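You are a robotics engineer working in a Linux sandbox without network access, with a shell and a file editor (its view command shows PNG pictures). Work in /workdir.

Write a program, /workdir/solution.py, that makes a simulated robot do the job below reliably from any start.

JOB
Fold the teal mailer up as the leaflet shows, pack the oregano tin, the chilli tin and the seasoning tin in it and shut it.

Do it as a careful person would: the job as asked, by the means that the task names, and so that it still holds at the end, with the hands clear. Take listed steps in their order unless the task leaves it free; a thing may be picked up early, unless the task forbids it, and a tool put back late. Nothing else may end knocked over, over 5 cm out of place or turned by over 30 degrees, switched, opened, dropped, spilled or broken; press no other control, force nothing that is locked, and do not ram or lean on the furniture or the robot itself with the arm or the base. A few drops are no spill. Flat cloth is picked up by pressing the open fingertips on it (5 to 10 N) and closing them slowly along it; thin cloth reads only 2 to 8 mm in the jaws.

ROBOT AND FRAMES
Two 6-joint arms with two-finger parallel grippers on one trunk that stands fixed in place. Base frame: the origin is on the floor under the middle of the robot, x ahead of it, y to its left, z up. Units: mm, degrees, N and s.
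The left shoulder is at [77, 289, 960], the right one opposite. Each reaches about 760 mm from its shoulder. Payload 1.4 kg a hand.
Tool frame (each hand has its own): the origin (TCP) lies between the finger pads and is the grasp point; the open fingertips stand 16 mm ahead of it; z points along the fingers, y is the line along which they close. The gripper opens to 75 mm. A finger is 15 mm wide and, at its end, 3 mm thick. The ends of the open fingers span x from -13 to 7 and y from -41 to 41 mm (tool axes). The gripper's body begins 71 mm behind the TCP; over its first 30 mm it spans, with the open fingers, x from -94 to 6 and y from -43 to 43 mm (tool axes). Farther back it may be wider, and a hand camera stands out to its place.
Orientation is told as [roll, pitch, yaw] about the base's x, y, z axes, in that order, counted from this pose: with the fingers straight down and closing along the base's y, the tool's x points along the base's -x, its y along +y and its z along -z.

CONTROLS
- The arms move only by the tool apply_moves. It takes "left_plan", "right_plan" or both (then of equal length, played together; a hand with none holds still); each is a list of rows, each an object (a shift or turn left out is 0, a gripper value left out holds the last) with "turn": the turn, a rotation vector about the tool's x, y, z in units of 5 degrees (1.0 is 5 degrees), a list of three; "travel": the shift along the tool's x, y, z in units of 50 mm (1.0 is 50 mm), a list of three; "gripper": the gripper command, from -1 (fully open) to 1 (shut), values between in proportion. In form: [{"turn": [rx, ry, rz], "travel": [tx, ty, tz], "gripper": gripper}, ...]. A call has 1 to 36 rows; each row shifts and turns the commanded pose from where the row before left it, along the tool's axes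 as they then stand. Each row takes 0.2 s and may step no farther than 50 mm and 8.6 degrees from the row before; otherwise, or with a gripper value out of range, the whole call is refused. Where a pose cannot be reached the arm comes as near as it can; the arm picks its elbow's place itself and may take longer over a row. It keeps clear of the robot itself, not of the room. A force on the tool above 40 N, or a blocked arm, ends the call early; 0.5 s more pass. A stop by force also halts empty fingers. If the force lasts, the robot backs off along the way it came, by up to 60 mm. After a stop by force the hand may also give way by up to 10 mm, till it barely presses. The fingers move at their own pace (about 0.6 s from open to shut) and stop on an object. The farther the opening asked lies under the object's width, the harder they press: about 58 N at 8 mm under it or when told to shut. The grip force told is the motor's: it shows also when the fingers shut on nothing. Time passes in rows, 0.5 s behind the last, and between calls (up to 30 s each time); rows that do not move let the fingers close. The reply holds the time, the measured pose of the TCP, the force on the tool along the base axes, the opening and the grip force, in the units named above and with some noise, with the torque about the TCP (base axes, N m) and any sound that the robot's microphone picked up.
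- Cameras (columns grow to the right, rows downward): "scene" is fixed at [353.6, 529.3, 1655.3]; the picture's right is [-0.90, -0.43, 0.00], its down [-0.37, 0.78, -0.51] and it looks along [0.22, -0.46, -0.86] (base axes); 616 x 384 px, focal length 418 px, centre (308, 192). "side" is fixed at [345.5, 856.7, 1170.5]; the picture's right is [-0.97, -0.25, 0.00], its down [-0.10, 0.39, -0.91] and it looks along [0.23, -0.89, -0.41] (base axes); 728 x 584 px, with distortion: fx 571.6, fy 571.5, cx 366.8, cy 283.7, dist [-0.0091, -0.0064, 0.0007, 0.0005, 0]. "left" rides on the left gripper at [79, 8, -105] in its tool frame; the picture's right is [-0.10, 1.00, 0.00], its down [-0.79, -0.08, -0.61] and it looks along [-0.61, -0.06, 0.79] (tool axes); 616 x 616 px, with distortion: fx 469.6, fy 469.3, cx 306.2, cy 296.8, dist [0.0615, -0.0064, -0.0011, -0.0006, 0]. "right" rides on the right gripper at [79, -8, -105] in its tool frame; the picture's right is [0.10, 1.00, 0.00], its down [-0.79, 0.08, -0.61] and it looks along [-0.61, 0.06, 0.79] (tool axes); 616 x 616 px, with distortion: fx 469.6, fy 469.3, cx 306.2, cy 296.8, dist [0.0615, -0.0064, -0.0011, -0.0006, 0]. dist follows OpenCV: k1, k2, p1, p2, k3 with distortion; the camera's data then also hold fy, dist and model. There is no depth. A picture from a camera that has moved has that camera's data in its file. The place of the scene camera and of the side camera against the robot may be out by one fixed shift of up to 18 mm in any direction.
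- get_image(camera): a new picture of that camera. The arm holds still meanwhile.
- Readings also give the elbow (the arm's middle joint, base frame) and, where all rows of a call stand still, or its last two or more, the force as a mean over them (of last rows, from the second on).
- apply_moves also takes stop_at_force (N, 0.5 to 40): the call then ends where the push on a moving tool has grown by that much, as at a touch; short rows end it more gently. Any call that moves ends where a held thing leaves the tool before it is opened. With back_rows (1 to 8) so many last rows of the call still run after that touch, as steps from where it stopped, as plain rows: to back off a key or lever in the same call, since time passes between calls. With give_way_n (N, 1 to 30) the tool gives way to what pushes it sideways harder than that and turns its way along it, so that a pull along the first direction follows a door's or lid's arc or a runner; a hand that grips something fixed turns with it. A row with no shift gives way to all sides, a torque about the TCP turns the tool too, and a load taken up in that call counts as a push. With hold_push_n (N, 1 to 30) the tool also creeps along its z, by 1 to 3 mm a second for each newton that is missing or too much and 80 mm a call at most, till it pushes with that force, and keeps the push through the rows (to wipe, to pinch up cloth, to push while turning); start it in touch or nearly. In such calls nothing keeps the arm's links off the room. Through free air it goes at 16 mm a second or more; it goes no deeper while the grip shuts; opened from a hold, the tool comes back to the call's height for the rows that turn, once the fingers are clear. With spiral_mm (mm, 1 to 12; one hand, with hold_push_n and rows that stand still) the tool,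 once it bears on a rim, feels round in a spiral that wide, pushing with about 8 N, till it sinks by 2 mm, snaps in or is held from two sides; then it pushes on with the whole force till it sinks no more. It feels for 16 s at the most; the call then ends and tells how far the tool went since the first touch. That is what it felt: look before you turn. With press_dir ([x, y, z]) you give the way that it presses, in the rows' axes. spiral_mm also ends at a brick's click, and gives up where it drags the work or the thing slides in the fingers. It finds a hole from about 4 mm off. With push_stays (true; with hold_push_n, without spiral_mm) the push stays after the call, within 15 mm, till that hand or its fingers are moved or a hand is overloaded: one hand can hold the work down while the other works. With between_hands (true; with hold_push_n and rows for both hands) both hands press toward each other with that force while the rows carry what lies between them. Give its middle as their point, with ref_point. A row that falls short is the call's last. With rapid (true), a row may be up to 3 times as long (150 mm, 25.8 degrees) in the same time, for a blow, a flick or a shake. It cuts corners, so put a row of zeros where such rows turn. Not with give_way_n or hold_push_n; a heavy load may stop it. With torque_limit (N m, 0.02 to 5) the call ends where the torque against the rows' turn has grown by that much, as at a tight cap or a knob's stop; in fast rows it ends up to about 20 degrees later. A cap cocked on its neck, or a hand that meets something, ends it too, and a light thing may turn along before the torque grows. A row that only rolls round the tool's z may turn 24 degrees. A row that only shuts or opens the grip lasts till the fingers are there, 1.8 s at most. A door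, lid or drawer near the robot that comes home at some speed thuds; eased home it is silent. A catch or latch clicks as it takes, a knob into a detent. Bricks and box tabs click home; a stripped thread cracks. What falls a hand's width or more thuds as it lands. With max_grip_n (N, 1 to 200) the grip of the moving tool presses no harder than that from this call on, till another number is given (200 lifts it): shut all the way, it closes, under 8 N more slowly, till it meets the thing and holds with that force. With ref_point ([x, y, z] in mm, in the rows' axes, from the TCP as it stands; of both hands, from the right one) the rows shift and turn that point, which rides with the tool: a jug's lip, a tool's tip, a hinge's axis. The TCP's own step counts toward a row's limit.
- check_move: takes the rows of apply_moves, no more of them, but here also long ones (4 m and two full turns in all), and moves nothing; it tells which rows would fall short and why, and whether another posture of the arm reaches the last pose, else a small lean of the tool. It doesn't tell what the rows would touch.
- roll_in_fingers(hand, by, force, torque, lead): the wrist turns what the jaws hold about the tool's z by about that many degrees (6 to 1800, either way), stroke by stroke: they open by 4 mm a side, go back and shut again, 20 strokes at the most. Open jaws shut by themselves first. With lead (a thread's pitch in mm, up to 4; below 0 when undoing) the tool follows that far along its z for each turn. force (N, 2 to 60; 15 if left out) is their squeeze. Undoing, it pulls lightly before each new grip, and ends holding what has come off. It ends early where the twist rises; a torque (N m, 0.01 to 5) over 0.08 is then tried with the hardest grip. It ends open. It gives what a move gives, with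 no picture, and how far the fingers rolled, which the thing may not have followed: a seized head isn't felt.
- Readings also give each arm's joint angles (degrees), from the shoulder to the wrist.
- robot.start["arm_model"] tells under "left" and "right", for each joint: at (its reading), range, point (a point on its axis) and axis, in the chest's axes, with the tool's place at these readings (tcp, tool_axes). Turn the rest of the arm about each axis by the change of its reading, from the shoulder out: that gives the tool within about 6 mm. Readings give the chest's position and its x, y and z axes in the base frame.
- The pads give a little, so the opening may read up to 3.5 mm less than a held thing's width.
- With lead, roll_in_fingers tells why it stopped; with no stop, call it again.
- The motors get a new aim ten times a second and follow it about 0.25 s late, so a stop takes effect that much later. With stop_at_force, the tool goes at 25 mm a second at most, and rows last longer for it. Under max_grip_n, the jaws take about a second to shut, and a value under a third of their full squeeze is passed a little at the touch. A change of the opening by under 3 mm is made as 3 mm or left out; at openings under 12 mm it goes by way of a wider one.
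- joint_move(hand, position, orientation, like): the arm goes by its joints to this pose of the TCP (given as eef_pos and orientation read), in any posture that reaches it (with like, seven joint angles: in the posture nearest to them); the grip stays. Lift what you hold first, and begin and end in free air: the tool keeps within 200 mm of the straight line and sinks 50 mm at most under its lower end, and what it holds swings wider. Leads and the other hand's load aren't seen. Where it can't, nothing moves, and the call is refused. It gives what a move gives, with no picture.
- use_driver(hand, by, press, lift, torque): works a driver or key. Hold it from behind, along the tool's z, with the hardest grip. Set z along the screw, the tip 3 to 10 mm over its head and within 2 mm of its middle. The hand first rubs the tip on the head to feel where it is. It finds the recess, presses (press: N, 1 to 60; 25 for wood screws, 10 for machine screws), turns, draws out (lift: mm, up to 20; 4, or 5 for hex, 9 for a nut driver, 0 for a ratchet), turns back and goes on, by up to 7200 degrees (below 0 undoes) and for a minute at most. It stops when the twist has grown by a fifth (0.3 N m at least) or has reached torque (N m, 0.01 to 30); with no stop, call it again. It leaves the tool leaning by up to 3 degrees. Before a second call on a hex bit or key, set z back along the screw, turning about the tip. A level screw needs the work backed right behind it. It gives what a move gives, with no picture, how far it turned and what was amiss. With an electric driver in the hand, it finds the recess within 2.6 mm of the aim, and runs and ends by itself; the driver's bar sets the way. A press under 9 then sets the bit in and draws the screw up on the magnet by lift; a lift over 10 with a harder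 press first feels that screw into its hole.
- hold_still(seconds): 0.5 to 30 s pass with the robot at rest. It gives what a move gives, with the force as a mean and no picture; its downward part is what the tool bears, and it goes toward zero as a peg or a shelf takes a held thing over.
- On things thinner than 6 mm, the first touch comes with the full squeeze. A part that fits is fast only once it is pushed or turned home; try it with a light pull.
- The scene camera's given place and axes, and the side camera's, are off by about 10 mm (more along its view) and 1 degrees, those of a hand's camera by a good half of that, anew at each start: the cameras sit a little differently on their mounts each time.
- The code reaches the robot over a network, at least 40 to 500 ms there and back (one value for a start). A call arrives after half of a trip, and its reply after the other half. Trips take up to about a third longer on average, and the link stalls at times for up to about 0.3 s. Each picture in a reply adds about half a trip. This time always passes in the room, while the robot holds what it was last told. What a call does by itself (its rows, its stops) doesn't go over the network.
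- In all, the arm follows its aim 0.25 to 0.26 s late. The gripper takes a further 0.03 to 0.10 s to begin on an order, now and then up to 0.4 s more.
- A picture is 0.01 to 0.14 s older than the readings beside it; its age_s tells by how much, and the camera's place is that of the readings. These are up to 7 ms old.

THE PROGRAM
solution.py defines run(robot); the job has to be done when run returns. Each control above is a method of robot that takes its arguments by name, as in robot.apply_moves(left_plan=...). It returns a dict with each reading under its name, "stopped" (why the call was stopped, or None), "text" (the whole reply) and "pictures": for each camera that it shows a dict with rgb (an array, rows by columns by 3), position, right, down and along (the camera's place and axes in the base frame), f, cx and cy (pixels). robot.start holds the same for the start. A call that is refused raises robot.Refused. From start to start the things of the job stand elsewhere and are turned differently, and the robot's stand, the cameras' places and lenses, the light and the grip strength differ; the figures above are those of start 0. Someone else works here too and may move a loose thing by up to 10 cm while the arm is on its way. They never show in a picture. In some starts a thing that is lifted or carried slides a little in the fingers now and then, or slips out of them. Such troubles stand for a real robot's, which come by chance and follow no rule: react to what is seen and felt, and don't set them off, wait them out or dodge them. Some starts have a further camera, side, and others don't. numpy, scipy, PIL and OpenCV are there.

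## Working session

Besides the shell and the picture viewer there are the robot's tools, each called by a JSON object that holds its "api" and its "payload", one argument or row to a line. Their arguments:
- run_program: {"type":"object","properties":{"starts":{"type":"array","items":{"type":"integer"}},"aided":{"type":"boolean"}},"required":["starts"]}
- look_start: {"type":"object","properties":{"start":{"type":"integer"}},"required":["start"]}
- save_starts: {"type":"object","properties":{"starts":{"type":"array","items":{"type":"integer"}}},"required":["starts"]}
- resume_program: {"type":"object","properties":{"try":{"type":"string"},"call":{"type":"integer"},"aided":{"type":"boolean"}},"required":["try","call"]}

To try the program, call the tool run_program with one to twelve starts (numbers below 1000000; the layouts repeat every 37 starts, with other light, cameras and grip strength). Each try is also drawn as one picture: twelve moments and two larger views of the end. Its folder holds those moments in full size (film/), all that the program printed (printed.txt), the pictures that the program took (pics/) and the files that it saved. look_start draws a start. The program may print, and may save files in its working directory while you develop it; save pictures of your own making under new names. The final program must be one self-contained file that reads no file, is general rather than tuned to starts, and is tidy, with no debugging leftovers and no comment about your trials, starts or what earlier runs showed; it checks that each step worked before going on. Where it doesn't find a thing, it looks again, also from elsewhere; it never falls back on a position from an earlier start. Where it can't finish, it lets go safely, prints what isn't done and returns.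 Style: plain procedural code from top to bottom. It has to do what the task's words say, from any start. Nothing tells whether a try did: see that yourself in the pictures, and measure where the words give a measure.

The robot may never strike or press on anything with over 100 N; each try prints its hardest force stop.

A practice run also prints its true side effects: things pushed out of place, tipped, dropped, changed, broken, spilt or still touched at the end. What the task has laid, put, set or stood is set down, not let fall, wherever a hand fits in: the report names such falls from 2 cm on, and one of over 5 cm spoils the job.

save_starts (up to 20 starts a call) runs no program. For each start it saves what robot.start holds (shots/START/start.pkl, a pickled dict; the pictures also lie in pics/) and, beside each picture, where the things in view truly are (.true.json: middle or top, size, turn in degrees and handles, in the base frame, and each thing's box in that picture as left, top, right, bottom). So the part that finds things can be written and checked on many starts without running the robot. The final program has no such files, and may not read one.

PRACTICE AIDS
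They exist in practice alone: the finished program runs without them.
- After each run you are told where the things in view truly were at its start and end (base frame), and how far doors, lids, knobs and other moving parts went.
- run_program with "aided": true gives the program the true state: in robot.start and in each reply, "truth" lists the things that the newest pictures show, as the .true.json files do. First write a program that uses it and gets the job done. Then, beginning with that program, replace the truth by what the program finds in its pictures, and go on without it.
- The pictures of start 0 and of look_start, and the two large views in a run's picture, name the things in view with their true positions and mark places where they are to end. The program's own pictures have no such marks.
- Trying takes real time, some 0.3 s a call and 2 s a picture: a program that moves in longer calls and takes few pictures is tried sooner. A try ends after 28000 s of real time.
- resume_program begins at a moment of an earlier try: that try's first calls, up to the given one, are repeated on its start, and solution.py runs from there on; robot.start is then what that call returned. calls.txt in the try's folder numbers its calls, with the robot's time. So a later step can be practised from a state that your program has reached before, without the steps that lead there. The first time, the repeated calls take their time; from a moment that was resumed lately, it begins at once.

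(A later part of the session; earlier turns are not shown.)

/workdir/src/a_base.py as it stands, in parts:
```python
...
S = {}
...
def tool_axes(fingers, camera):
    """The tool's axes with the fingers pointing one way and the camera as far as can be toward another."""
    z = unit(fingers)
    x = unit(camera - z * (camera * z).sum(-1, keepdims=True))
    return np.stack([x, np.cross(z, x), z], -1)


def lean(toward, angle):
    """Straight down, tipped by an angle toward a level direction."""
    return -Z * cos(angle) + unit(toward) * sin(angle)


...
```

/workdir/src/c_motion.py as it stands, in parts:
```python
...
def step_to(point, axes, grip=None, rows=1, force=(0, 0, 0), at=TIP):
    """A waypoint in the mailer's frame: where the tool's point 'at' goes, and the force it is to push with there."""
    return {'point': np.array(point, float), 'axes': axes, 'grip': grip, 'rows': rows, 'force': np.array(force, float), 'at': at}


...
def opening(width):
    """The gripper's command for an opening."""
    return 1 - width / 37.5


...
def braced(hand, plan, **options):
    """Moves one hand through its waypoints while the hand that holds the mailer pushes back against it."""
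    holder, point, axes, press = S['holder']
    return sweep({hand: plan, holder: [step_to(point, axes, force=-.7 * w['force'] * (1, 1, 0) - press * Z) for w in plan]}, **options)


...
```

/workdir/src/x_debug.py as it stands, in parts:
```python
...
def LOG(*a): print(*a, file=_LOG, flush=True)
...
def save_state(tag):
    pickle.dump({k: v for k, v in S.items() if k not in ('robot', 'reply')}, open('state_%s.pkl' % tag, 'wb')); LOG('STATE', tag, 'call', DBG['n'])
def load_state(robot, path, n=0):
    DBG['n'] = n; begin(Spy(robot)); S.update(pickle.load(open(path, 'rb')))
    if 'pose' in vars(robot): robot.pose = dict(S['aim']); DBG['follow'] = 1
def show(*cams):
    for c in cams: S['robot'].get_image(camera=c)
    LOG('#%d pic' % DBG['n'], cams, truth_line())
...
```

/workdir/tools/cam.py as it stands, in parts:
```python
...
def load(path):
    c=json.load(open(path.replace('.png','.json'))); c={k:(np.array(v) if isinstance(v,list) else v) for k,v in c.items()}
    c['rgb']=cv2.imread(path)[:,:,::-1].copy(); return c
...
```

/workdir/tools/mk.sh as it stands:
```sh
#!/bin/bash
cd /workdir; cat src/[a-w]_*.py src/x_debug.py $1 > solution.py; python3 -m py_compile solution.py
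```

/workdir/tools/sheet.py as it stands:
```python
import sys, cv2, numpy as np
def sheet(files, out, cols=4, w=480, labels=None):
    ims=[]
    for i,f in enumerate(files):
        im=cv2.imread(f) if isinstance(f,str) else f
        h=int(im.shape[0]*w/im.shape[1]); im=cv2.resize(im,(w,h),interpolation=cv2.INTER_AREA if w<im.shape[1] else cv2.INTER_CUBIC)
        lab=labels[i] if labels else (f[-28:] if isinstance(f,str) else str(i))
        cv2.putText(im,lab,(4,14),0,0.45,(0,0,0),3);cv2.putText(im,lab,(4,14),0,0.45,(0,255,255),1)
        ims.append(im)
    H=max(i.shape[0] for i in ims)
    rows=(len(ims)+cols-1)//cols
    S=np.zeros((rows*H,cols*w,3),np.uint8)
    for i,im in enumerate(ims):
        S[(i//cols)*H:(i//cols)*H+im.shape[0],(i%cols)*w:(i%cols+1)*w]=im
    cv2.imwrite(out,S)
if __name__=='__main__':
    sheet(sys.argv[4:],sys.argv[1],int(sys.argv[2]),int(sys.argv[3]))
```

```bash
cd /workdir && cat src/b_vision.py src/x_debug.py; cat tools/lg.sh tools/sides.py
```

```text
# ---------------------------------------------------------------- the mailer and how it is seen

CARD = 2.9
TABLE = 740.

def mirrored(half):
    return half + [(-x, y) for x, y in reversed(half)]

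# name: (parent, a point of the crease, crease axis, outline), in the flat blank's own frame
PANELS = {
    'floor': (None, (0, 59), (-1, 0), [(98.3, -59), (98.3, 59), (-98.3, 59), (-98.3, -59)]),
    'front': ('floor', (0, -59), (-1, 0), mirrored([(4, -111.8), (8, -114.5), (11, -122), (95.6, -122), (95.6, -59)])),
    'back': ('floor', (0, 59), (1, 0), mirrored([(95.6, 59), (95.6, 122)])),
    'lid': ('back', (0, 122), (1, 0), mirrored([(87, 122), (87, 236.2)])),
    'tuck': ('lid', (0, 236.2), (1, 0), mirrored([(82, 236.2), (82, 272), (79.5, 282), (72, 289.5), (62, 292)])),
}
for _side, _s in (('R', 1), ('L', -1)):
    for _name, _parent, _x, _outline in (
            ('front ear', 'front', 95, [(95, -120), (125, -118), (150, -104), (150, -64), (148, -62), (95, -62)]),
            ('back ear', 'back', 95, [(95, 62), (148, 62), (150, 64), (150, 104), (125, 118), (95, 120)]),
            ('outer', 'floor', 98.3, [(98.3, -60.5), (161.4, -60.5), (161.4, 60.5), (98.3, 60.5)]),
            ('top', 'outer ' + _side, 161.4, [(161.4, -56.5), (168, -56.5), (168, 56.5), (161.4, 56.5)]),
            ('inner', 'top ' + _side, 168, [(168, -56.3), (229.5, -53.5), (229.5, 53.5), (168, 56.3)]),
            ('wing', 'lid', 87, [(87, 124), (100, 127.5), (110, 133), (120, 142), (130, 155), (140.5, 173),
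                                 (140.5, 210.5), (87, 229)])):
        PANELS[_name + ' ' + _side] = (_parent, (_s * _x, 0), (0, -_s), [(_s * x, y) for x, y in _outline][::_s])
SLOTS = [[(x - 2.2, y - 12), (x - 2.2, y + 12), (x + 2.2, y + 12), (x + 2.2, y - 12)]
         for x in (-91.7, 91.7) for y in (-31, 31)]


def edge_samples(name, spacing=5.):
    """Points along a panel's rim, their outward normals, and whether the rim is cut there or a crease."""
    creases = [(A(*v[1]), A(*v[2])) for k, v in PANELS.items() if v[0] and name in (k, v[0])]
    others = [np.float32(v[3]) for k, v in PANELS.items() if k == PANELS[name][0] or v[0] == name]
    points, normals, cut = [], [], []
    for loop in [PANELS[name][3]] + (SLOTS if name == 'floor' else []):
        for a, b in zip(np.array(loop, float), np.roll(np.array(loop, float), -1, 0)):
            count = max(1, int(np.linalg.norm(b - a) / spacing))
            normal = unit([b[1] - a[1], a[0] - b[0]])
            for k in range(count):
                p = a + (b - a) * (k + .5) / count
                points.append([*p, 0])
                normals.append([*normal, 0])
                cut.append(all(cv2.pointPolygonTest(o, tuple(p + .4 * normal), False) < 0 for o in others))
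    return np.array(points), np.array(normals), np.array(cut)


EDGES = {name: edge_samples(name) for name in PANELS}


def panel_poses(angles):
    """Each panel's turn and shift, from its middle plane in the flat blank to the mailer's frame."""
    poses = {None: (np.eye(3), A(0, 0, CARD / 2))}
    for name, (parent, point, axis, _) in PANELS.items():
        R, t = poses[parent]
        fold = turn(A(*axis, 0) * angles.get(name, 0.))
        poses[name] = (R @ fold, t + R @ (A(*point, 0) - fold @ A(*point, 0)))
    del poses[None]
    return poses


def pixels(pic, P):
    """Pixels of points given in the camera's axes."""
    z = np.maximum(P[..., 2], 1.)
    x, y = P[..., 0] / z, P[..., 1] / z
    k1, k2, p1, p2, k3 = pic.get('dist', np.zeros(5))
    r2 = np.minimum(x * x + y * y, 2.)
    d = 1 + r2 * (k1 + r2 * (k2 + r2 * k3))
    u = x * d + 2 * p1 * x * y + p2 * (r2 + 2 * x * x)
    v = y * d + 2 * p2 * x * y + p1 * (r2 + 2 * y * y)
    return np.stack([pic['f'] * u + pic['cx'], pic.get('fy', pic['f']) * v + pic['cy']], -1)


def rays(pic, uv):
    """Directions of pixels in the camera's axes."""
    K = np.array([[pic['f'], 0, pic['cx']], [0, pic.get('fy', pic['f']), pic['cy']], [0, 0, 1]])
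    xy = cv2.undistortPoints(np.array(uv, float).reshape(-1, 1, 2), K, np.array(pic.get('dist', np.zeros(5)), float))
    return np.c_[xy.reshape(-1, 2), np.ones(len(xy))]


def camera_pose(pic):
    u, _, v = np.linalg.svd(np.array([pic['right'], pic['down'], pic['along']], float).T)
    return A(*pic['position']), u @ v


def colours(pic):
    """Adds to a picture how teal each pixel is, and masks of the card and of the robot's dark parts."""
    if 'teal' not in pic:
        rgb = cv2.GaussianBlur(np.array(pic['rgb'], np.float32), (0, 0), .7)
        r, g, b = rgb[..., 0], rgb[..., 1], rgb[..., 2]
        pic['teal'] = np.minimum(g, b * 1.15) - r
        pic['light'] = g
        pic['card'] = (pic['teal'] > .27 * g + 3) & (b < 1.45 * g)
        grey = (rgb.max(2) - rgb.min(2) < .3 * g + 8) & ~pic['card']
        dark = grey & (g < .6 * np.percentile(g, 85))
        pic['robot'] = cv2.morphologyEx(dark.astype(np.uint8), cv2.MORPH_OPEN, np.ones((7, 7), np.uint8))
    return pic


def first_hit(poses, eye, points):
    """For the rays from the eye through the points: how far along (1 is the point) they first meet card, and which panel."""
    best, which = np.full(len(points), np.inf), np.full(len(points), -1)
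    for index, (name, (R, t)) in enumerate(poses.items()):
        e, d = (eye - t) @ R, (points - eye) @ R
        s = (np.sign(e[2]) * CARD / 2 - e[2]) / np.where(abs(d[:, 2]) < 1e-9, 1e-9, d[:, 2])
        x, y = e[0] + s * d[:, 0], e[1] + s * d[:, 1]
        inside = np.zeros(len(points), bool)
        outline = PANELS[name][3]
        for (x0, y0), (x1, y1) in zip(outline, outline[1:] + outline[:1]):
            if y0 != y1:
                inside ^= ((y0 > y) != (y1 > y)) & (x < x0 + (y - y0) * (x1 - x0) / (y1 - y0))
        hit = inside & (s > 0) & (s < best)
        best[hit], which[hit] = s[hit], index
    return best, which


def visible_edges(pic, eye, axes, angles):
    """Rim points of the faces that the camera sees, and where they and their outward normals fall in the picture."""
    poses = panel_poses(angles)
    local, index, world, out, cut, facing = [], [], [], [], [], []
    for k, (name, (R, t)) in enumerate(poses.items()):
        p, n, c = EDGES[name]
        side = np.sign((eye - t) @ R[:, 2])
        p = p + A(0, 0, side * CARD / 2)
        w = p @ R.T + t
        local.append(p), index.append(np.full(len(p), k)), world.append(w), out.append(n @ R.T), cut.append(c)
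        facing.append(abs((eye - w) @ R[:, 2]) / np.linalg.norm(eye - w, axis=1))
    local, index, world, out, cut, facing = map(np.concatenate, (local, index, world, out, cut, facing))
    along = np.cross(out, np.array([R[:, 2] for R, _ in poses.values()])[index])
    C = (world - eye) @ axes
    uv = pixels(pic, C)
    tangent = pixels(pic, C + along @ axes) - uv
    normal = tangent[:, ::-1] * (1, -1) / np.maximum(np.linalg.norm(tangent, axis=1, keepdims=True), 1e-6)
    normal *= np.sign(((pixels(pic, C + out @ axes) - uv) * normal).sum(1))[:, None]
    h, w = pic['rgb'].shape[:2]
    keep = (C[:, 2] > 30) & (facing > .12) & (uv > 4).all(1) & (uv < (w - 5, h - 5)).all(1)
    keep &= (abs(C[:, :2]) < 1.1 * C[:, 2:]).all(1) & (np.linalg.norm(tangent, axis=1) > .2 * pic['f'] / C[:, 2])
    local, index, world, out, cut, uv, normal, C = (a[keep] for a in (local, index, world, out, cut, uv, normal, C))
    shift = (np.c_[normal, np.zeros(len(uv))] * C[:, 2:] / pic['f']) @ axes.T
    seen = (first_hit(poses, eye, world - 1.5 * shift)[1] == index) & (first_hit(poses, eye, world + 3 * shift)[0] > .97)
    behind = first_hit(poses, eye, world + (3 + 1.2 * CARD * pic['f'] / C[:, 2:]) * shift)[1] >= 0
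    rim = ((eye - world) * out).sum(1) / np.linalg.norm(eye - world, axis=1) * CARD * pic['f'] / C[:, 2]
    use = seen & np.where(cut, ~behind | (rim > 1.), ~behind & (rim < 0))
    return {'local': local[use], 'index': index[use], 'uv': uv[use], 'normal': normal[use]}


def find_edges(pic, edges, reach):
    """For each rim point, how far along its normal the teal ends in the picture, and whether that was seen."""
    s = np.arange(-reach - 3, reach + 3.1, .5)
    at = edges['uv'][:, None] + s[None, :, None] * edges['normal'][:, None]
    take = lambda key, order: map_coordinates(pic[key], [at[..., 1], at[..., 0]], order=order, mode='nearest')
    teal, light, robot = take('teal', 1), take('light', 1), take('robot', 0)
    drop = teal[:, 4:-8] - teal[:, 8:-4]
    inner, level = teal[:, 1:-11], light[:, 1:-11]
    outer = np.minimum(teal[:, 9:-3], teal[:, 11:-1])
    good = (inner > .22 * level + 2) & (outer < .6 * inner) & (robot[:, 12:] == 0) & (robot[:, :-12] == 0) & (robot[:, 9:-3] == 0)
    score = np.where(good, np.minimum(drop / np.maximum(inner, 1), .6) + .001 * drop, 0) * np.exp(-.5 * (s[6:-6] / reach) ** 2)
    k = score.argmax(1)
    rows = np.arange(len(k))
    found = score[rows, k] > .15
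    window = np.clip(k[:, None] + 6 + np.arange(-5, 6), 0, len(s) - 1)
    profile = np.clip(teal[rows[:, None], window] / np.maximum(inner[rows, k], 1)[:, None], 0, 1)
    profile = np.minimum.accumulate(profile, axis=1)
    floor = profile[:, -1:]
    width = ((profile - floor) / np.maximum(1 - floor, .2)).sum(1)
    hidden = robot[:, len(s) // 2 - 6:len(s) // 2 + 7].any(1)
    return s[k + 6] + (width - 5.5) * .5, found, hidden


def fit_mailer(views, place, angles, free={}, slack=(8., 3.), reaches=(20, 12, 7, 4, 3)):
    """Fits the mailer's place, its free creases and a small error of each camera to the card's edges in the views.

    A view is a picture with the camera's place, its axes and how far they may be off.  free and slack tell how far
    each crease and the mailer's place and turn may be off.
    """
    names = list(free)
    shared = 3 + len(names)
    sigma = np.r_[slack[0], slack[0], slack[1], [free[n] for n in names], np.repeat([s for v in views for s in v[3]], 3)]

    def folded(x):
        return {**angles, **{n: angles.get(n, 0.) + d for n, d in zip(names, x[3:])}}

    def camera(x, k):
        own, F = x[shared + 6 * k:][:6], Rz(place[2] + x[2])
        return F.T @ (views[k][1] + own[:3] - A(*(place[:2] + x[:2]), TABLE)), F.T @ turn(own[3:]) @ views[k][2]

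    def project(x, edges):
        poses = list(panel_poses(folded(x)).values())
        turns, shifts = np.array([p[0] for p in poses]), np.array([p[1] for p in poses])
        along = []
        for k, e in enumerate(edges):
            eye, axes = camera(x, k)
            points = np.einsum('nij,nj->ni', turns[e['index']], e['local']) + shifts[e['index']]
            along.append((pixels(views[k][0], (points - eye) @ axes) * e['normal']).sum(1))
        return np.concatenate(along)

    x = np.zeros(len(sigma))
    for reach in reaches:
        edges = [visible_edges(colours(v[0]), *camera(x, k), folded(x)) for k, v in enumerate(views)]
        offset, found, hidden = map(np.concatenate, zip(*[find_edges(v[0], e, reach) for v, e in zip(views, edges)]))
        base = project(x, edges)
        J = np.array([(project(x + .02 * d, edges) - base) / .02 for d in np.eye(len(x))]).T
        step = np.zeros(len(x))
        for scale in (.5, .35, .25, .2, .2):
            weight = found / (1 + ((offset - J @ step) / (scale * reach)) ** 2) ** 2 / (1.5 + .15 * reach) ** 2
            H = J.T @ (J * weight[:, None]) + np.diag(sigma ** -2.)
            step = np.linalg.solve(H, J.T @ (weight * offset) - x / sigma ** 2)
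        x = x + step
    good = found & (abs(offset - J @ step) < 1.5)
    seen = good | ~hidden
    index = np.concatenate([e['index'] for e in edges])
    cov = np.linalg.inv(H)
    doubt = np.sqrt(np.diag(cov))
    return {'place': place + x[:3], 'angles': folded(x), 'cov': cov, 'place doubt': doubt[:3], 'doubt': dict(zip(names, doubt[3:])),
            'cameras': [(v[1] + x[shared + 6 * k:][:3], turn(x[shared + 6 * k + 3:][:3]) @ v[2]) for k, v in enumerate(views)],
            'good': int(good.sum()), 'seen': int(seen.sum()), 'score': good.sum() - .7 * (seen & ~good).sum(),
            'counts': {n: (int(good[index == k].sum()), int(seen[index == k].sum())) for k, n in enumerate(PANELS)}}


def top_view(pic, eye, axes, layer, centre, half, cell, height, fill=0.):
    """A layer of the picture laid out on a level plane: rows run along y, columns along x."""
    steps = np.arange(-half, half + cell / 2, cell)
    x, y = np.meshgrid(centre[0] + steps, centre[1] + steps)
    C = (np.stack([x, y, np.full_like(x, height)], -1) - eye) @ axes
    uv = np.where((abs(C[..., :2]) < 1.1 * C[..., 2:]).all(-1)[..., None], pixels(pic, C), -9).astype(np.float32)
    return cv2.remap(np.float32(layer), uv[..., 0], uv[..., 1], cv2.INTER_LINEAR, borderValue=fill)


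def match_blank(views, centre, reach, yaws, cell=5.):
    """The place and turn at which the flat blank's outline best covers the teal in the views."""
    half = int(320 / cell)
    evidence = 0
    for pic, eye, axes, _ in views:
        rgb = np.float32(colours(pic)['rgb'])
        layer = pic['card'] * 1. - (rgb[..., 0] > rgb[..., 2] * 1.08 + 3) - .15 * (~pic['card'] & (pic['robot'] == 0))
        evidence = evidence + top_view(pic, eye, axes, layer, centre, (half + int(reach / cell)) * cell, cell, TABLE + CARD)
    best = (-np.inf,)
    for yaw in yaws:
        shape = np.zeros((2 * half + 1,) * 2, np.uint8)
        for _, _, _, outline in PANELS.values():
            cv2.fillPoly(shape, [np.int32(np.round((np.array(outline) @ Rz(yaw)[:2, :2].T / cell + half) * 16))], 1, shift=4)
        ring = cv2.dilate(shape, np.ones((11, 11), np.uint8)) - shape
        score = cv2.matchTemplate(evidence, np.float32(shape), cv2.TM_CCORR) - cv2.matchTemplate(np.maximum(evidence, -.3), np.float32(ring), cv2.TM_CCORR)
        row, col = np.unravel_index(score.argmax(), score.shape)
        best = max(best, (score.max() / shape.sum(), centre[0] + (col - int(reach / cell)) * cell, centre[1] + (row - int(reach / cell)) * cell, yaw))
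    return best


import pickle, os, json
np.set_printoptions(precision=1, suppress=True, linewidth=220)
_LOG = open('log.txt', 'w')
DBG = {'n': 0, 'T': {}, 'pic': 0}
def LOG(*a): print(*a, file=_LOG, flush=True)
SHORT = {'front wall': 'front', 'back wall': 'back', 'lid': 'lid', 'tuck flap': 'tuck'}
for _w, _c in (('right', 'R'), ('left', 'L')):
    SHORT.update({_w + ' front ear': 'fe' + _c, _w + ' back ear': 'be' + _c, _w + ' outer wall': 'out' + _c, _w + ' wall top': 'top' + _c,
                  _w + ' inner wall': 'in' + _c, _w + ' lid wing': 'w' + _c, _w + ' wing': 'w' + _c})
def truth_line():
    T = DBG['T']; m = T.get('')
    if m is None: return ''
    return 'M%s y%.0f t%.0f ' % (np.int32(m['centre']), m['yaw'], m['tilt']) + ' '.join('%s%s%.0f' % (n, '=' if t['n'] == DBG['n'] else '~', t['now']) for n, t in sorted(T.items()) if 'now' in t and abs(t['now']) > 1.5)
class Spy:
    def __init__(self, robot):
        self.r = robot; self.start = robot.start; self.Refused = robot.Refused; self.note(robot.start)
    def note(self, r):
        for t in r.get('truth', []):
            n = t['name'].replace('teal mailer', '').strip(); DBG['T'][SHORT.get(n, n)] = dict(t, n=DBG['n'])
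    def __getattr__(self, name):
        def call(**k):
            r = getattr(self.r, name)(**k)
            DBG['n'] += 1; self.note(r)
            if name == 'apply_moves':
                for h in HANDS:
                    p, R = S['aim'][h]
                    for row in k.get(h + '_plan', []): p, R = p + R @ A(*row['travel']) * 50, R @ turn(A(*row['turn']) * 5)
                    DBG.setdefault('rec', []).append((DBG['n'], h, h + '_plan' in k, p, R, {a: b for a, b in r.items() if a.startswith(h)}, r['stopped']))
                pickle.dump(DBG['rec'], open('rec.pkl', 'wb'))
            if name == 'apply_moves' and 'place' in S and not DBG.get('quiet'):
                F = mailer_frame()[1]; out = []; old = S['reply']; S['reply'] = r
                for h in HANDS:
                    if h + '_plan' in k: out.append('%s%s F%s w%.0f' % (h[0].upper(), tip_now(h, DBG.get('at', TIP))[0], (F.T @ A(*r[h + '_force'])).round(0), r[h + '_width']))
                S['reply'] = old
                bad = ' '.join(l for l in r['text'].split('\n') if 'reach' in l or 'stopped' in l or 'sound' in l or 'heard' in l or 'click' in l)
                LOG('#%d t%.0f' % (DBG['n'], r['time']), *out, '|', truth_line(), bad[:200])
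            return r
        return call
def overlay(view, fit=None, k=0, text=''):
    pic, eye, axes, _ = view
    im = np.ascontiguousarray(pic['rgb'][:, :, ::-1]).copy()
    place, angles = (fit['place'], fit['angles']) if fit else (S['place'], S['angles'])
    if fit: eye, axes = fit['cameras'][k]
    o, F = mailer_frame(place)
    e = visible_edges(pic, F.T @ (eye - o), F.T @ axes, angles); off, found, hidden = find_edges(pic, e, 3)
    for uv, of, f, hd in zip(e['uv'], off, found, hidden):
        cv2.circle(im, tuple(np.int32(uv * 16)), 22, (0, 255, 0) if f and abs(of) < 1.5 else (255, 128, 0) if hd else (0, 0, 255), -1, cv2.LINE_AA, 4)
    cv2.putText(im, text, (4, im.shape[0] - 8), 0, .55, (0, 0, 0), 3); cv2.putText(im, text, (4, im.shape[0] - 8), 0, .55, (255, 255, 255), 1)
    return im
def save_state(tag):
    pickle.dump({k: v for k, v in S.items() if k not in ('robot', 'reply')}, open('state_%s.pkl' % tag, 'wb')); LOG('STATE', tag, 'call', DBG['n'])
def load_state(robot, path, n=0):
    DBG['n'] = n; begin(Spy(robot)); S.update(pickle.load(open(path, 'rb')))
    if 'pose' in vars(robot): robot.pose = dict(S['aim']); DBG['follow'] = 1
def show(*cams):
    for c in cams: S['robot'].get_image(camera=c)
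    LOG('#%d pic' % DBG['n'], cams, truth_line())
def SEEN(views, fit):
    for k, v in enumerate(views):
        cv2.imwrite('fit_%03d_%d.jpg' % (DBG['n'], k), overlay(v, fit, k, '#%d %d/%d' % (DBG['n'], fit['good'], fit['seen'])))
    o, F = mailer_frame()
    LOG('#%d look %d/%d moved' % (DBG['n'], fit['good'], fit['seen']), np.r_[(F.T @ A(*(fit['place'] - S['place'])[:2], 0))[:2], fit['place'][2] - S['place'][2]], 'sd', fit['place doubt'],
        ' '.join('%s=%.0f(%.1f)' % (n, fit['angles'][n], d) for n, d in fit['doubt'].items()), '|', truth_line())
def regauge():
    shift = np.mean([S['error'][h][18:20] for h in HANDS], 0)
    for h in HANDS: S['error'][h][18:20] -= shift
    S['place'][:2] -= shift
def refind(cams):
    views = [snap(c) for c in cams]
    _, x, y, yaw = match_blank(views, S['place'][:2], 60, S['place'][2] + np.arange(-30, 31, 2), 4.)
    fit = fit_mailer(views, A(x, y, yaw), S['angles']); SEEN(views, fit); S['place'] = fit['place']
def truth_room(tray, leaflet, edge):
    n = int(2 * GRID[1] / CELL) + 1; free = np.ones((n, n), np.uint8)
    P = lambda xy: np.int32((xy - GRID[0] + GRID[1]) / CELL)
    cv2.fillPoly(free, [P(placed(A(*tray), np.array([[60, 125], [60, -125], [-60, -125], [-60, 125.]])))], 0)
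    free[:, P(A(leaflet, 0))[0]:] = 0; free[:, :P(A(100, 0))[0]] = 0; free[P(A(0, 560))[1]:] = 0
    S['room'] = cv2.distanceTransform(free, cv2.DIST_L2, 5) * CELL; S['edge'] = edge; S['far'] = leaflet
def overview(hand='left'):
    c = placed(S['place'], A(0, 50)[None])[0]
    out = unit(np.r_[c - shoulder(hand)[:2], 0]); R = tool_axes(lean(out, 25), -out)
    fly(hand, np.r_[c, TABLE + 190], R, SHUT); refind([hand])
def truth_angles():
    names = {'fe': 'front ear ', 'be': 'back ear ', 'out': 'outer ', 'top': 'top ', 'in': 'inner ', 'w': 'wing '}
    for n, t in DBG['T'].items():
        if 'now' in t: S['angles'][n if n in PANELS else names[n[:-1]] + n[-1]] = t['now']
#!/bin/bash
D=$(ls -d /workdir/runs/* | sort -V | tail -1); echo $D
cut -c1-260 $D/log.txt | sed -E 's/M\[[^]]*\] y[-0-9]* t0//; s/ +/ /g; s/\[ /[/g; s/\. / /g; s/\.\]/]/g' | grep -v " pic " | tr "\n" "@" | sed "s,@ aim, aim,g" | tr "@" "\n" | tail -${1:-80}; tail -5 $D/printed.txt | cut -c1-250
import sys,glob,cv2; sys.path.insert(0,'/workdir/tools')
from sheet import sheet
D=sorted(glob.glob('/workdir/runs/*'))[-1]
x0,y0,x1,y1=map(int,sys.argv[1:5]); n=int(sys.argv[5]) if len(sys.argv)>5 else 12; pat=sys.argv[6] if len(sys.argv)>6 else 'side'
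fs=[f for f in sorted(glob.glob(D+'/pics/*%s.png'%pat)) if '/000_' not in f][-n:]
sheet([cv2.imread(f)[y0:y1,x0:x1] for f in fs],'/workdir/view/a.png',4 if n<=12 else 5,400 if n<=12 else 360,[f[-12:] for f in fs])
```

```bash
cd /workdir && tools/lg.sh; python3 tools/sides.py 220 100 500 330 12
```

```text
/workdir/runs/039_start12
#236 t471 L[-64 -62.4 38.8] F[-0 -1 12] w3 R[215.4 -26.8 15 ] F[2 -2 -1] w0 | back=71 beL=-10 beR=82 feL=-6 feR=91 front=90 inR=6 outR=7 topR=6  aim [209.2 -22 21.8] f 1.3 lag 7.7 [-5.9 5.1 6.4]
#237 t472 L[-63.4 -62 38.8] F[-1 2 14] w3 R[192.9 -21.2 54.4] F[-0 4 -4] w0 | back=71 beL=-10 beR=82 feL=-6 feR=91 front=90 inR=11 outR=22 topR=12  aim [197 -22 55.4] f 2.4 lag -1.5 [3.9 -0.1 1.1]
#238 t474 L[-63.3 -62.1 38.8] F[-2 0 13] w3 R[174.2 -19.2 80.7] F[5 -5 -0] w0 | back=71 beL=-10 beR=82 feL=-6 feR=91 front=90 inR=8 outR=40 topR=9  aim [177.3 -22 80.4] f 2.3 lag -2.6 [2.9 -2 -0.2]
#239 t475 L[-63.2 -62.2 38.8] F[-1 -2 11] w3 R[150.4 -18.2 96.2] F[5 -3 -0] w0 | back~71 beL=-10 beR=82 feL=-6 feR=91 front=90 inR=7 outR=54 topR=8  aim [152.2 -22 98 ] f 2.0 lag -1.2 [1.6 -3.1 1.8]
#240 t476 L[-63.2 -62.2 38.8] F[-0 -2 10] w3 R[122 -19.1 108.7] F[3 -2 0] w0 | back~71 beL=-10 beR=82 feL=-6 feR=91 front=90 inR=7 outR=71 topR=8  aim [123.4 -22 107.6] f 1.9 lag -1.2 [1.4 -2.3 -1.3]
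#241 t479 L[-64.3 -62.4 38.8] F[-1 -0 13] w3 R[252.3 -21 55.6] F[-2 1 -2] w0 | back=71 beL=-10 beR~82 feL=-6 feR=91 front=90 outR=33 
STATE a call 242
#243 t482 R[174.4 157.6 95.4] F[3 -10 1] w0 | back=71 beL=-10 beR=82 feL=-6 feR=91 front=90 outR~33 
#244 t485 L[-64.3 -62.4 38.8] F[-0 1 13] w3 R[126.5 66.9 132.2] F[-2 4 -0] w0 | M[411 137 742] y-102 t1 back=90 beL=-10 beR=82 feL=-6 feR~91 front=91 outR=26 wR=10 
#246 t488 L[-64.3 -62.4 38.8] F[-2 1 12] w3 R[179.1 134.2 110.1] F[-2 -1 -2] w0 | back=84 beL=-10 beR=83 feL=-6 feR~91 front=90 outR~26 
STATE b call 247
#248 t491 R[254.5 -21.4 65.4] F[-2 4 -5] w0 | back=84 beL=-10 beR~83 feL=-6 feR~91 front=90 outR=26 
#249 t493 L[-64.4 -62.4 38.8] F[0 0 10] w3 R[201.4 -23.3 39.6] F[3 -4 3] w0 | back=84 beL=-10 beR=83 feL=-6 feR=91 front=90 outR=26 
#250 t494 L[-63.5 -62.2 38.6] F[-3 -3 15] w3 R[193.1 -19.7 56.5] F[0 0 -3] w0 | back=84 beL=-10 beR=83 feL=-6 feR=91 front=90 outR=32  aim [197 -22 55.4] f 1.5 lag -3.5 [4 -1.9 -1.3]
#251 t495 L[-63.7 -62.2 38.7] F[-1 -0 12] w3 R[175.8 -21.5 77.9] F[1 -2 -3] w0 | back~84 beL=-10 beR=83 feL=-6 feR=91 front=90 outR=44  aim [177.3 -22 80.4] f 1.0 lag -0.4 [1.8 -0.1 2.2]
#252 t496 L[-63.7 -62.2 38.9] F[-1 1 10] w3 R[162.1 -22.2 86.1] F[1 -0 -2] w30 | back~84 beL=-10 beR=83 feL=-6 feR=91 front=90 inR=2 outR=59 topR=3  aim [152.2 -22 98 ] f 1.1 lag -0.2 [0.3 0.6 0.4]
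#253 t498 L[-63.6 -62.3 38.9] F[-1 1 10] w3 R[143.9 -21.7 88.3] F[3 -2 2] w60 | back~84 beL=-10 beR=86 feL=-6 feR=91 front=90 inR=4 outR=73 topR=5  aim [123.4 -22 107.6] f 1.2 lag 0.0 [0.4 0 -2.9]
#254 t499 L[-63.6 -62.3 38.9] F[-1 1 11] w3 R[116.4 -21.7 85.8] F[5 -3 0] w60 | back~84 beL=-10 beR=89 feL=-6 feR=91 front=90 inR=4 outR=88 topR=5  aim [92.9 -22 108.3] f 1.4 lag 0.8 [-1.5 -0.3 0.9]
#255 t500 L[-63.7 -62.4 38.9] F[-1 2 10] w3 R[94.7 -22.2 79.5] F[6 -6 2] w48 | back~84 beL=-10 beR=90 feL=-6 feR=91 front=90 inR=13 outR=90 topR=20  aim [66.5 -22 100.1] f 1.8 lag 2.0 [-8.9 0.1 4.9]
#257 t502 L[-63.8 -62.4 38.8] F[0 -0 10] w3 R[84.9 -22.7 66.6] F[7 -4 2] w57 | back=82 beL~-10 beR=90 feL=-6 feR=91 front=90 inR=13 outR=90 topR=49  aim [54.9 -22 87 ] f 2.8 lag -2.9 [-4.3 0.2 4.6]
#258 t503 L[-63.7 -62.4 38.8] F[1 -1 9] w3 R[81 -22.7 59.8] F[-1 2 1] w57 | back=82 beL~-10 beR=90 feL=-6 feR=91 front=90 inR=14 outR=90 topR=67  aim [50.8 -22 73.2] f 2.8 lag -0.8 [-2.8 0.5 1.9]
#259 t504 L[-63.7 -62.4 38.8] F[1 -1 10] w3 R[76 -22.3 53.2] F[5 -3 3] w54 | back=83 beL~-10 beR=90 feL=-6 feR=91 front=90 inR=21 outR=90 topR=75  aim [50.9 -22 59.8] f 2.9 lag 0.3 [2 0.3 -0.9]
#261 t506 L[-63.7 -62.4 38.8] F[-1 -0 11] w3 R[75.5 -22.1 43 ] F[-4 4 2] w49 | back=84 beL~-10 beR=90 feL=-6 feR=91 front=90 inR=28 outR=90 topR=86  aim [54.8 -22 47 ] f 3.4 lag -0.4 [4.2 0.4 -0.6]
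#262 t507 L[-63.9 -62.3 38.7] F[-2 0 11] w3 R[76.7 -20.8 37.1] F[5 -3 3] w42 | back=84 beL~-10 beR=90 feL=-6 feR=91 front=90 inR=34 outR=90 topR=90  aim [61.5 -22 36.6] f 2.9 lag 1.6 [6.2 -0.9 -3.1]
#263 t509 L[-63.8 -62.3 38.7] F[-2 -0 13] w3 R[80.8 -21.3 32.5] F[10 -5 4] w33 | back=85 beL~-10 beR=90 feL=-6 feR=91 front=90 inR=46 outR=90 topR=93  aim [70.2 -22 28.9] f 2.4 lag 3.1 [6.2 -0.3 -4.9]
#264 t510 L[-63.8 -62.3 38.7] F[-2 -0 13] w3 R[85.6 -19.4 25.4] F[-3 2 3] w23 | back=85 beL~-10 beR=90 feL=-6 feR=91 front=90 inR=64 outR=90 topR=95  aim [79.7 -22 24 ] f 2.0 lag -0.1 [5.9 -2.1 -2.3]
STATE s call 265
#266 t513 L[-64.3 -62.4 38.7] F[-1 -1 11] w3 R[87.3 -20.5 26.2] F[6 -3 1] w20 | back=85 beL~-10 beR=89 feL=-6 feR=90 front=90 inR=68 outR=89 topR=94 
[]
#268 t516 L[-64.3 -62.4 38.7] F[-0 -1 10] w3 R[86.3 -19 26.7] F[0 0 1] w40 | back=85 beL~-10 beR=89 feL=-6 feR=90 front=90 inR=60 outR=88 topR=90 
#270 t518 L[-64.2 -62.4 38.7] F[-2 -1 13] w3 R[98.7 -20.6 105.9] F[-6 4 -1] w40 | back~85 beL=-10 beR=83 feL=-6 feR=89 front=90 inR=38 outR=51 topR=54 
STATE c call 272
```

View /workdir/view/a.png

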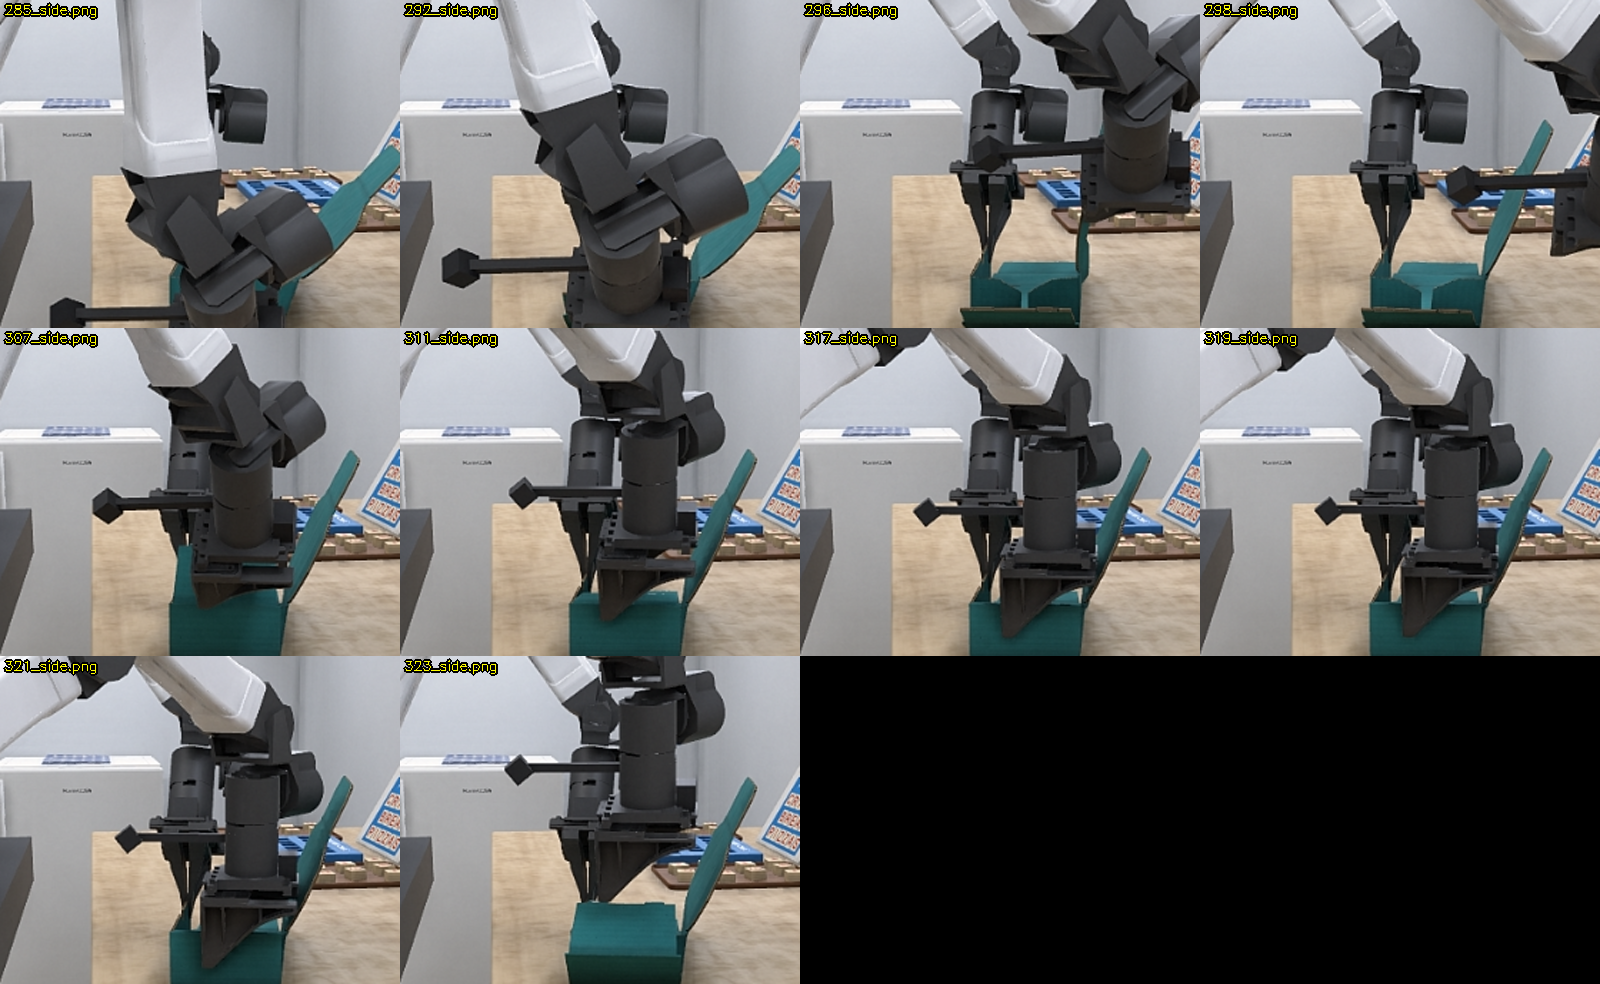

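```bash
cd /workdir
python3 - <<'E'
import pickle
for r in pickle.load(open('/workdir/runs/039_start12/rec.pkl','rb')):
    if r[0]>=264 and r[1]=='right': print(r[0], r[5]['right_width'], r[5]['right_grasp_force'])
E
cat > exp/e22.py <<'E'


def run(robot):
    load_state(robot, '/workdir/runs/039_start12/state_s.pkl', 265)
    hand, s = 'right', 1
    axes = tool_axes(-Z, -Y)
    braced(hand, [step_to((85 * s, -22, 22), axes, opening(36), 3), step_to((85 * s, -22, 6), axes, None, 5)]); show('side')
    for w in (24, 18, 12, 0):
        braced(hand, [step_to(((101 - max(w, 10) / 2) * s, -22, 6), axes, opening(w), 5)]); show('side'); LOG(S['reply']['right_grasp_force'], [l for l in S['reply']['text'].split('\n') if 'sound' in l or 'click' in l])
    braced(hand, [step_to((95 * s, -22, 6), axes, opening(30), 4)]); show('side')
    braced(hand, [step_to((95 * s, -22, 110), tool_axes(lean(-s * X, 5), -Y))]); show('side', hand)
    save_state('a')
E
tools/mk.sh exp/e22.py; python3 tools/mock.py 12 | tail -3
```

```text
264 23.2 1.2
266 19.7 49.9
268 40.2 0.8
270 40.2 0.1
sim time 10.9 calls 15
```

{"api": "resume_program", "payload": {
  "try": "runs/039_start12",
  "call": 265,
  "aided": true
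}}

```text
start 12: the program ran to its end; ended at 529 s after 15 calls; force stops 0; side effects: gift front is still touched; picture: runs/040_start12/film.png
truly, at the start (base frame, mm): teal mailer middle [379.0, 58.0, 741.0], turned -66.0 degrees; oregano tin middle [316.0, -319.0, 753.0], turned -66.0 degrees; teal mailer inside top [383.0, 60.0, 743.0], turned -66.0 degrees; chilli tin middle [390.0, -296.0, 753.0], turned -83.0 degrees; seasoning tin middle [465.0, -273.0, 753.0], turned -69.0 degrees; teal mailer front wall middle [297.0, 21.0, 741.0], turned to 0.0 degrees (shut 90.0, open 0.0); teal mailer left front ear middle [248.0, 132.0, 741.0], turned to -0.0 degrees (shut 90.0, open 0.0); teal mailer left outer wall middle [326.0, 177.0, 741.0], turned to -0.0 degrees (shut 90.0, open 0.0); teal mailer right front ear middle [348.0, -89.0, 741.0], turned to -0.0 degrees (shut 90.0, open 0.0); teal mailer left wall top middle [312.0, 209.0, 741.0], turned to 0.0 degrees (shut 90.0, open 0.0); narrow packing tray middle [390.0, -296.0, 745.0], turned -73.0 degrees; teal mailer right outer wall middle [433.0, -60.0, 741.0], turned to -0.0 degrees (shut 90.0, open 0.0); teal mailer back wall middle [462.0, 96.0, 741.0], turned to -0.0 degrees (shut 90.0, open 0.0); teal mailer left inner wall middle [297.0, 240.0, 741.0], turned to 0.0 degrees (shut 90.0, open 0.0); teal mailer left back ear middle [411.0, 206.0, 741.0], turned to 0.0 degrees (shut 90.0, open 0.0); teal mailer right wall top middle [447.0, -92.0, 741.0], turned to 0.0 degrees (shut 90.0, open 0.0)
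truly, at the end (base frame, mm): teal mailer middle [411.0, 137.0, 742.0], turned -102.0 degrees; oregano tin middle [316.0, -319.0, 753.0], turned -66.0 degrees; teal mailer inside top [415.0, 136.0, 743.0], turned -102.0 degrees; chilli tin middle [390.0, -296.0, 753.0], turned -83.0 degrees; seasoning tin middle [465.0, -273.0, 753.0], turned -69.0 degrees; teal mailer left front ear middle [376.0, 268.0, 772.0], turned to -5.9 degrees (shut 90.0, open 0.0); teal mailer right wall top middle [392.0, 44.0, 805.0], turned to 78.0 degrees (shut 90.0, open 0.0); teal mailer front wall middle [354.0, 149.0, 773.0], turned to 90.2 degrees (shut 90.0, open 0.0); teal mailer right inner wall middle [392.0, 48.0, 775.0], turned to 101.2 degrees (shut 90.0, open 0.0); teal mailer right front ear middle [360.0, 51.0, 772.0], turned to 89.5 degrees (shut 90.0, open 0.0); teal mailer right outer wall middle [391.0, 41.0, 773.0], turned to 89.7 degrees (shut 90.0, open 0.0); teal mailer left outer wall middle [439.0, 264.0, 742.0], turned to 0.3 degrees (shut 90.0, open 0.0); teal mailer right back ear middle [427.0, 36.0, 775.0], turned to 89.6 degrees (shut 90.0, open 0.0); teal mailer right lid wing middle [481.0, 9.0, 855.0], turned to -0.3 degrees (shut 90.0, open 0.0); teal mailer left wall top middle [446.0, 298.0, 742.0], turned to -0.0 degrees (shut 90.0, open 0.0); teal mailer left back ear middle [502.0, 241.0, 771.0], turned to -9.8 degrees (shut 90.0, open 0.0)
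truly, parts that move: teal mailer front wall turns from 90 (shut) to 0 (open) degrees: 0 at the start, 0 to 91.4 on the way, 90.2 at the end; teal mailer left front ear turns from 90 (shut) to 0 (open) degrees: -0 at the start, -5.9 to -0 on the way, -5.9 at the end; teal mailer left outer wall turns from 90 (shut) to 0 (open) degrees: -0 at the start, -0 to 0.3 on the way, 0.3 at the end; teal mailer right front ear turns from 90 (shut) to 0 (open) degrees: -0 at the start, -0 to 91.4 on the way, 89.5 at the end; teal mailer left wall top turns from 90 (shut) to 0 (open) degrees: 0 at the start, 0 to 0 on the way, -0 at the end; teal mailer right outer wall turns from 90 (shut) to 0 (open) degrees: -0 at the start, -0 to 90.4 on the way, 89.7 at the end; teal mailer back wall turns from 90 (shut) to 0 (open) degrees: -0 at the start, -0 to 89.6 on the way, 83.3 at the end; teal mailer left inner wall turns from 90 (shut) to 0 (open) degrees: 0 at the start, 0 to 0 on the way, -0 at the end
```

```bash
cd /workdir && tools/lg.sh
```

```text
/workdir/runs/040_start12
#266 t513 L[-64.3 -62.3 38.8] F[1 -2 11] w3 R[79.3 -20.6 17.5] F[2 -2 3] w36 | back=85 beL=-10 beR=89 feL=-6 feR=90 front=90 inR=56 outR=89 topR=93 
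#268 t516 L[-64.4 -62.2 38.8] F[-0 -1 13] w3 R[85.4 -19.9 15.8] F[-2 1 3] w23 | back=85 beL=-10 beR=89 feL=-6 feR=90 front=90 inR=72 outR=89 topR=92 
9.5 []
#270 t519 L[-63.2 -61.8 41.1] F[0 0 1] w3 R[90.1 -20.2 13 ] F[1 0 -1] w19 | back=83 beL=-10 beR=90 feL=-6 feR=90 front=90 inR=102 outR=90 topR=78 stopped in row 3 (right hand): the held thing left the tool; the commanded pos
0.1 []
#272 t521 L[-64.5 -62.1 38 ] F[1 -1 15] w3 R[92 -21.2 7.4] F[-3 2 -0] w12 | back=83 beL=-10 beR=90 feL=-6 feR=90 front=90 inR=101 outR=90 topR=78 
0.6 []
#274 t524 L[-64.3 -62.1 38.1] F[-0 -0 14] w3 R[92.1 -21.4 7.5] F[-4 2 0] w9 | back=83 beL=-10 beR=90 feL=-6 feR=90 front=90 inR=102 outR=90 topR=78 
50.0 []
#276 t526 L[-64.3 -62 38.1] F[0 -1 14] w3 R[91.9 -22.6 7.6] F[0 0 -0] w30 | back=83 beL=-10 beR=90 feL=-6 feR=90 front=90 inR=101 outR=90 topR=78 
#278 t528 L[-64.3 -62 38.1] F[-1 -0 15] w3 R[94.8 -24.4 103.5] F[6 -4 -2] w30 | back~83 beL=-10 beR=90 feL=-6 feR=90 front=90 inR=101 outR=90 topR=78 
STATE a call 280
```

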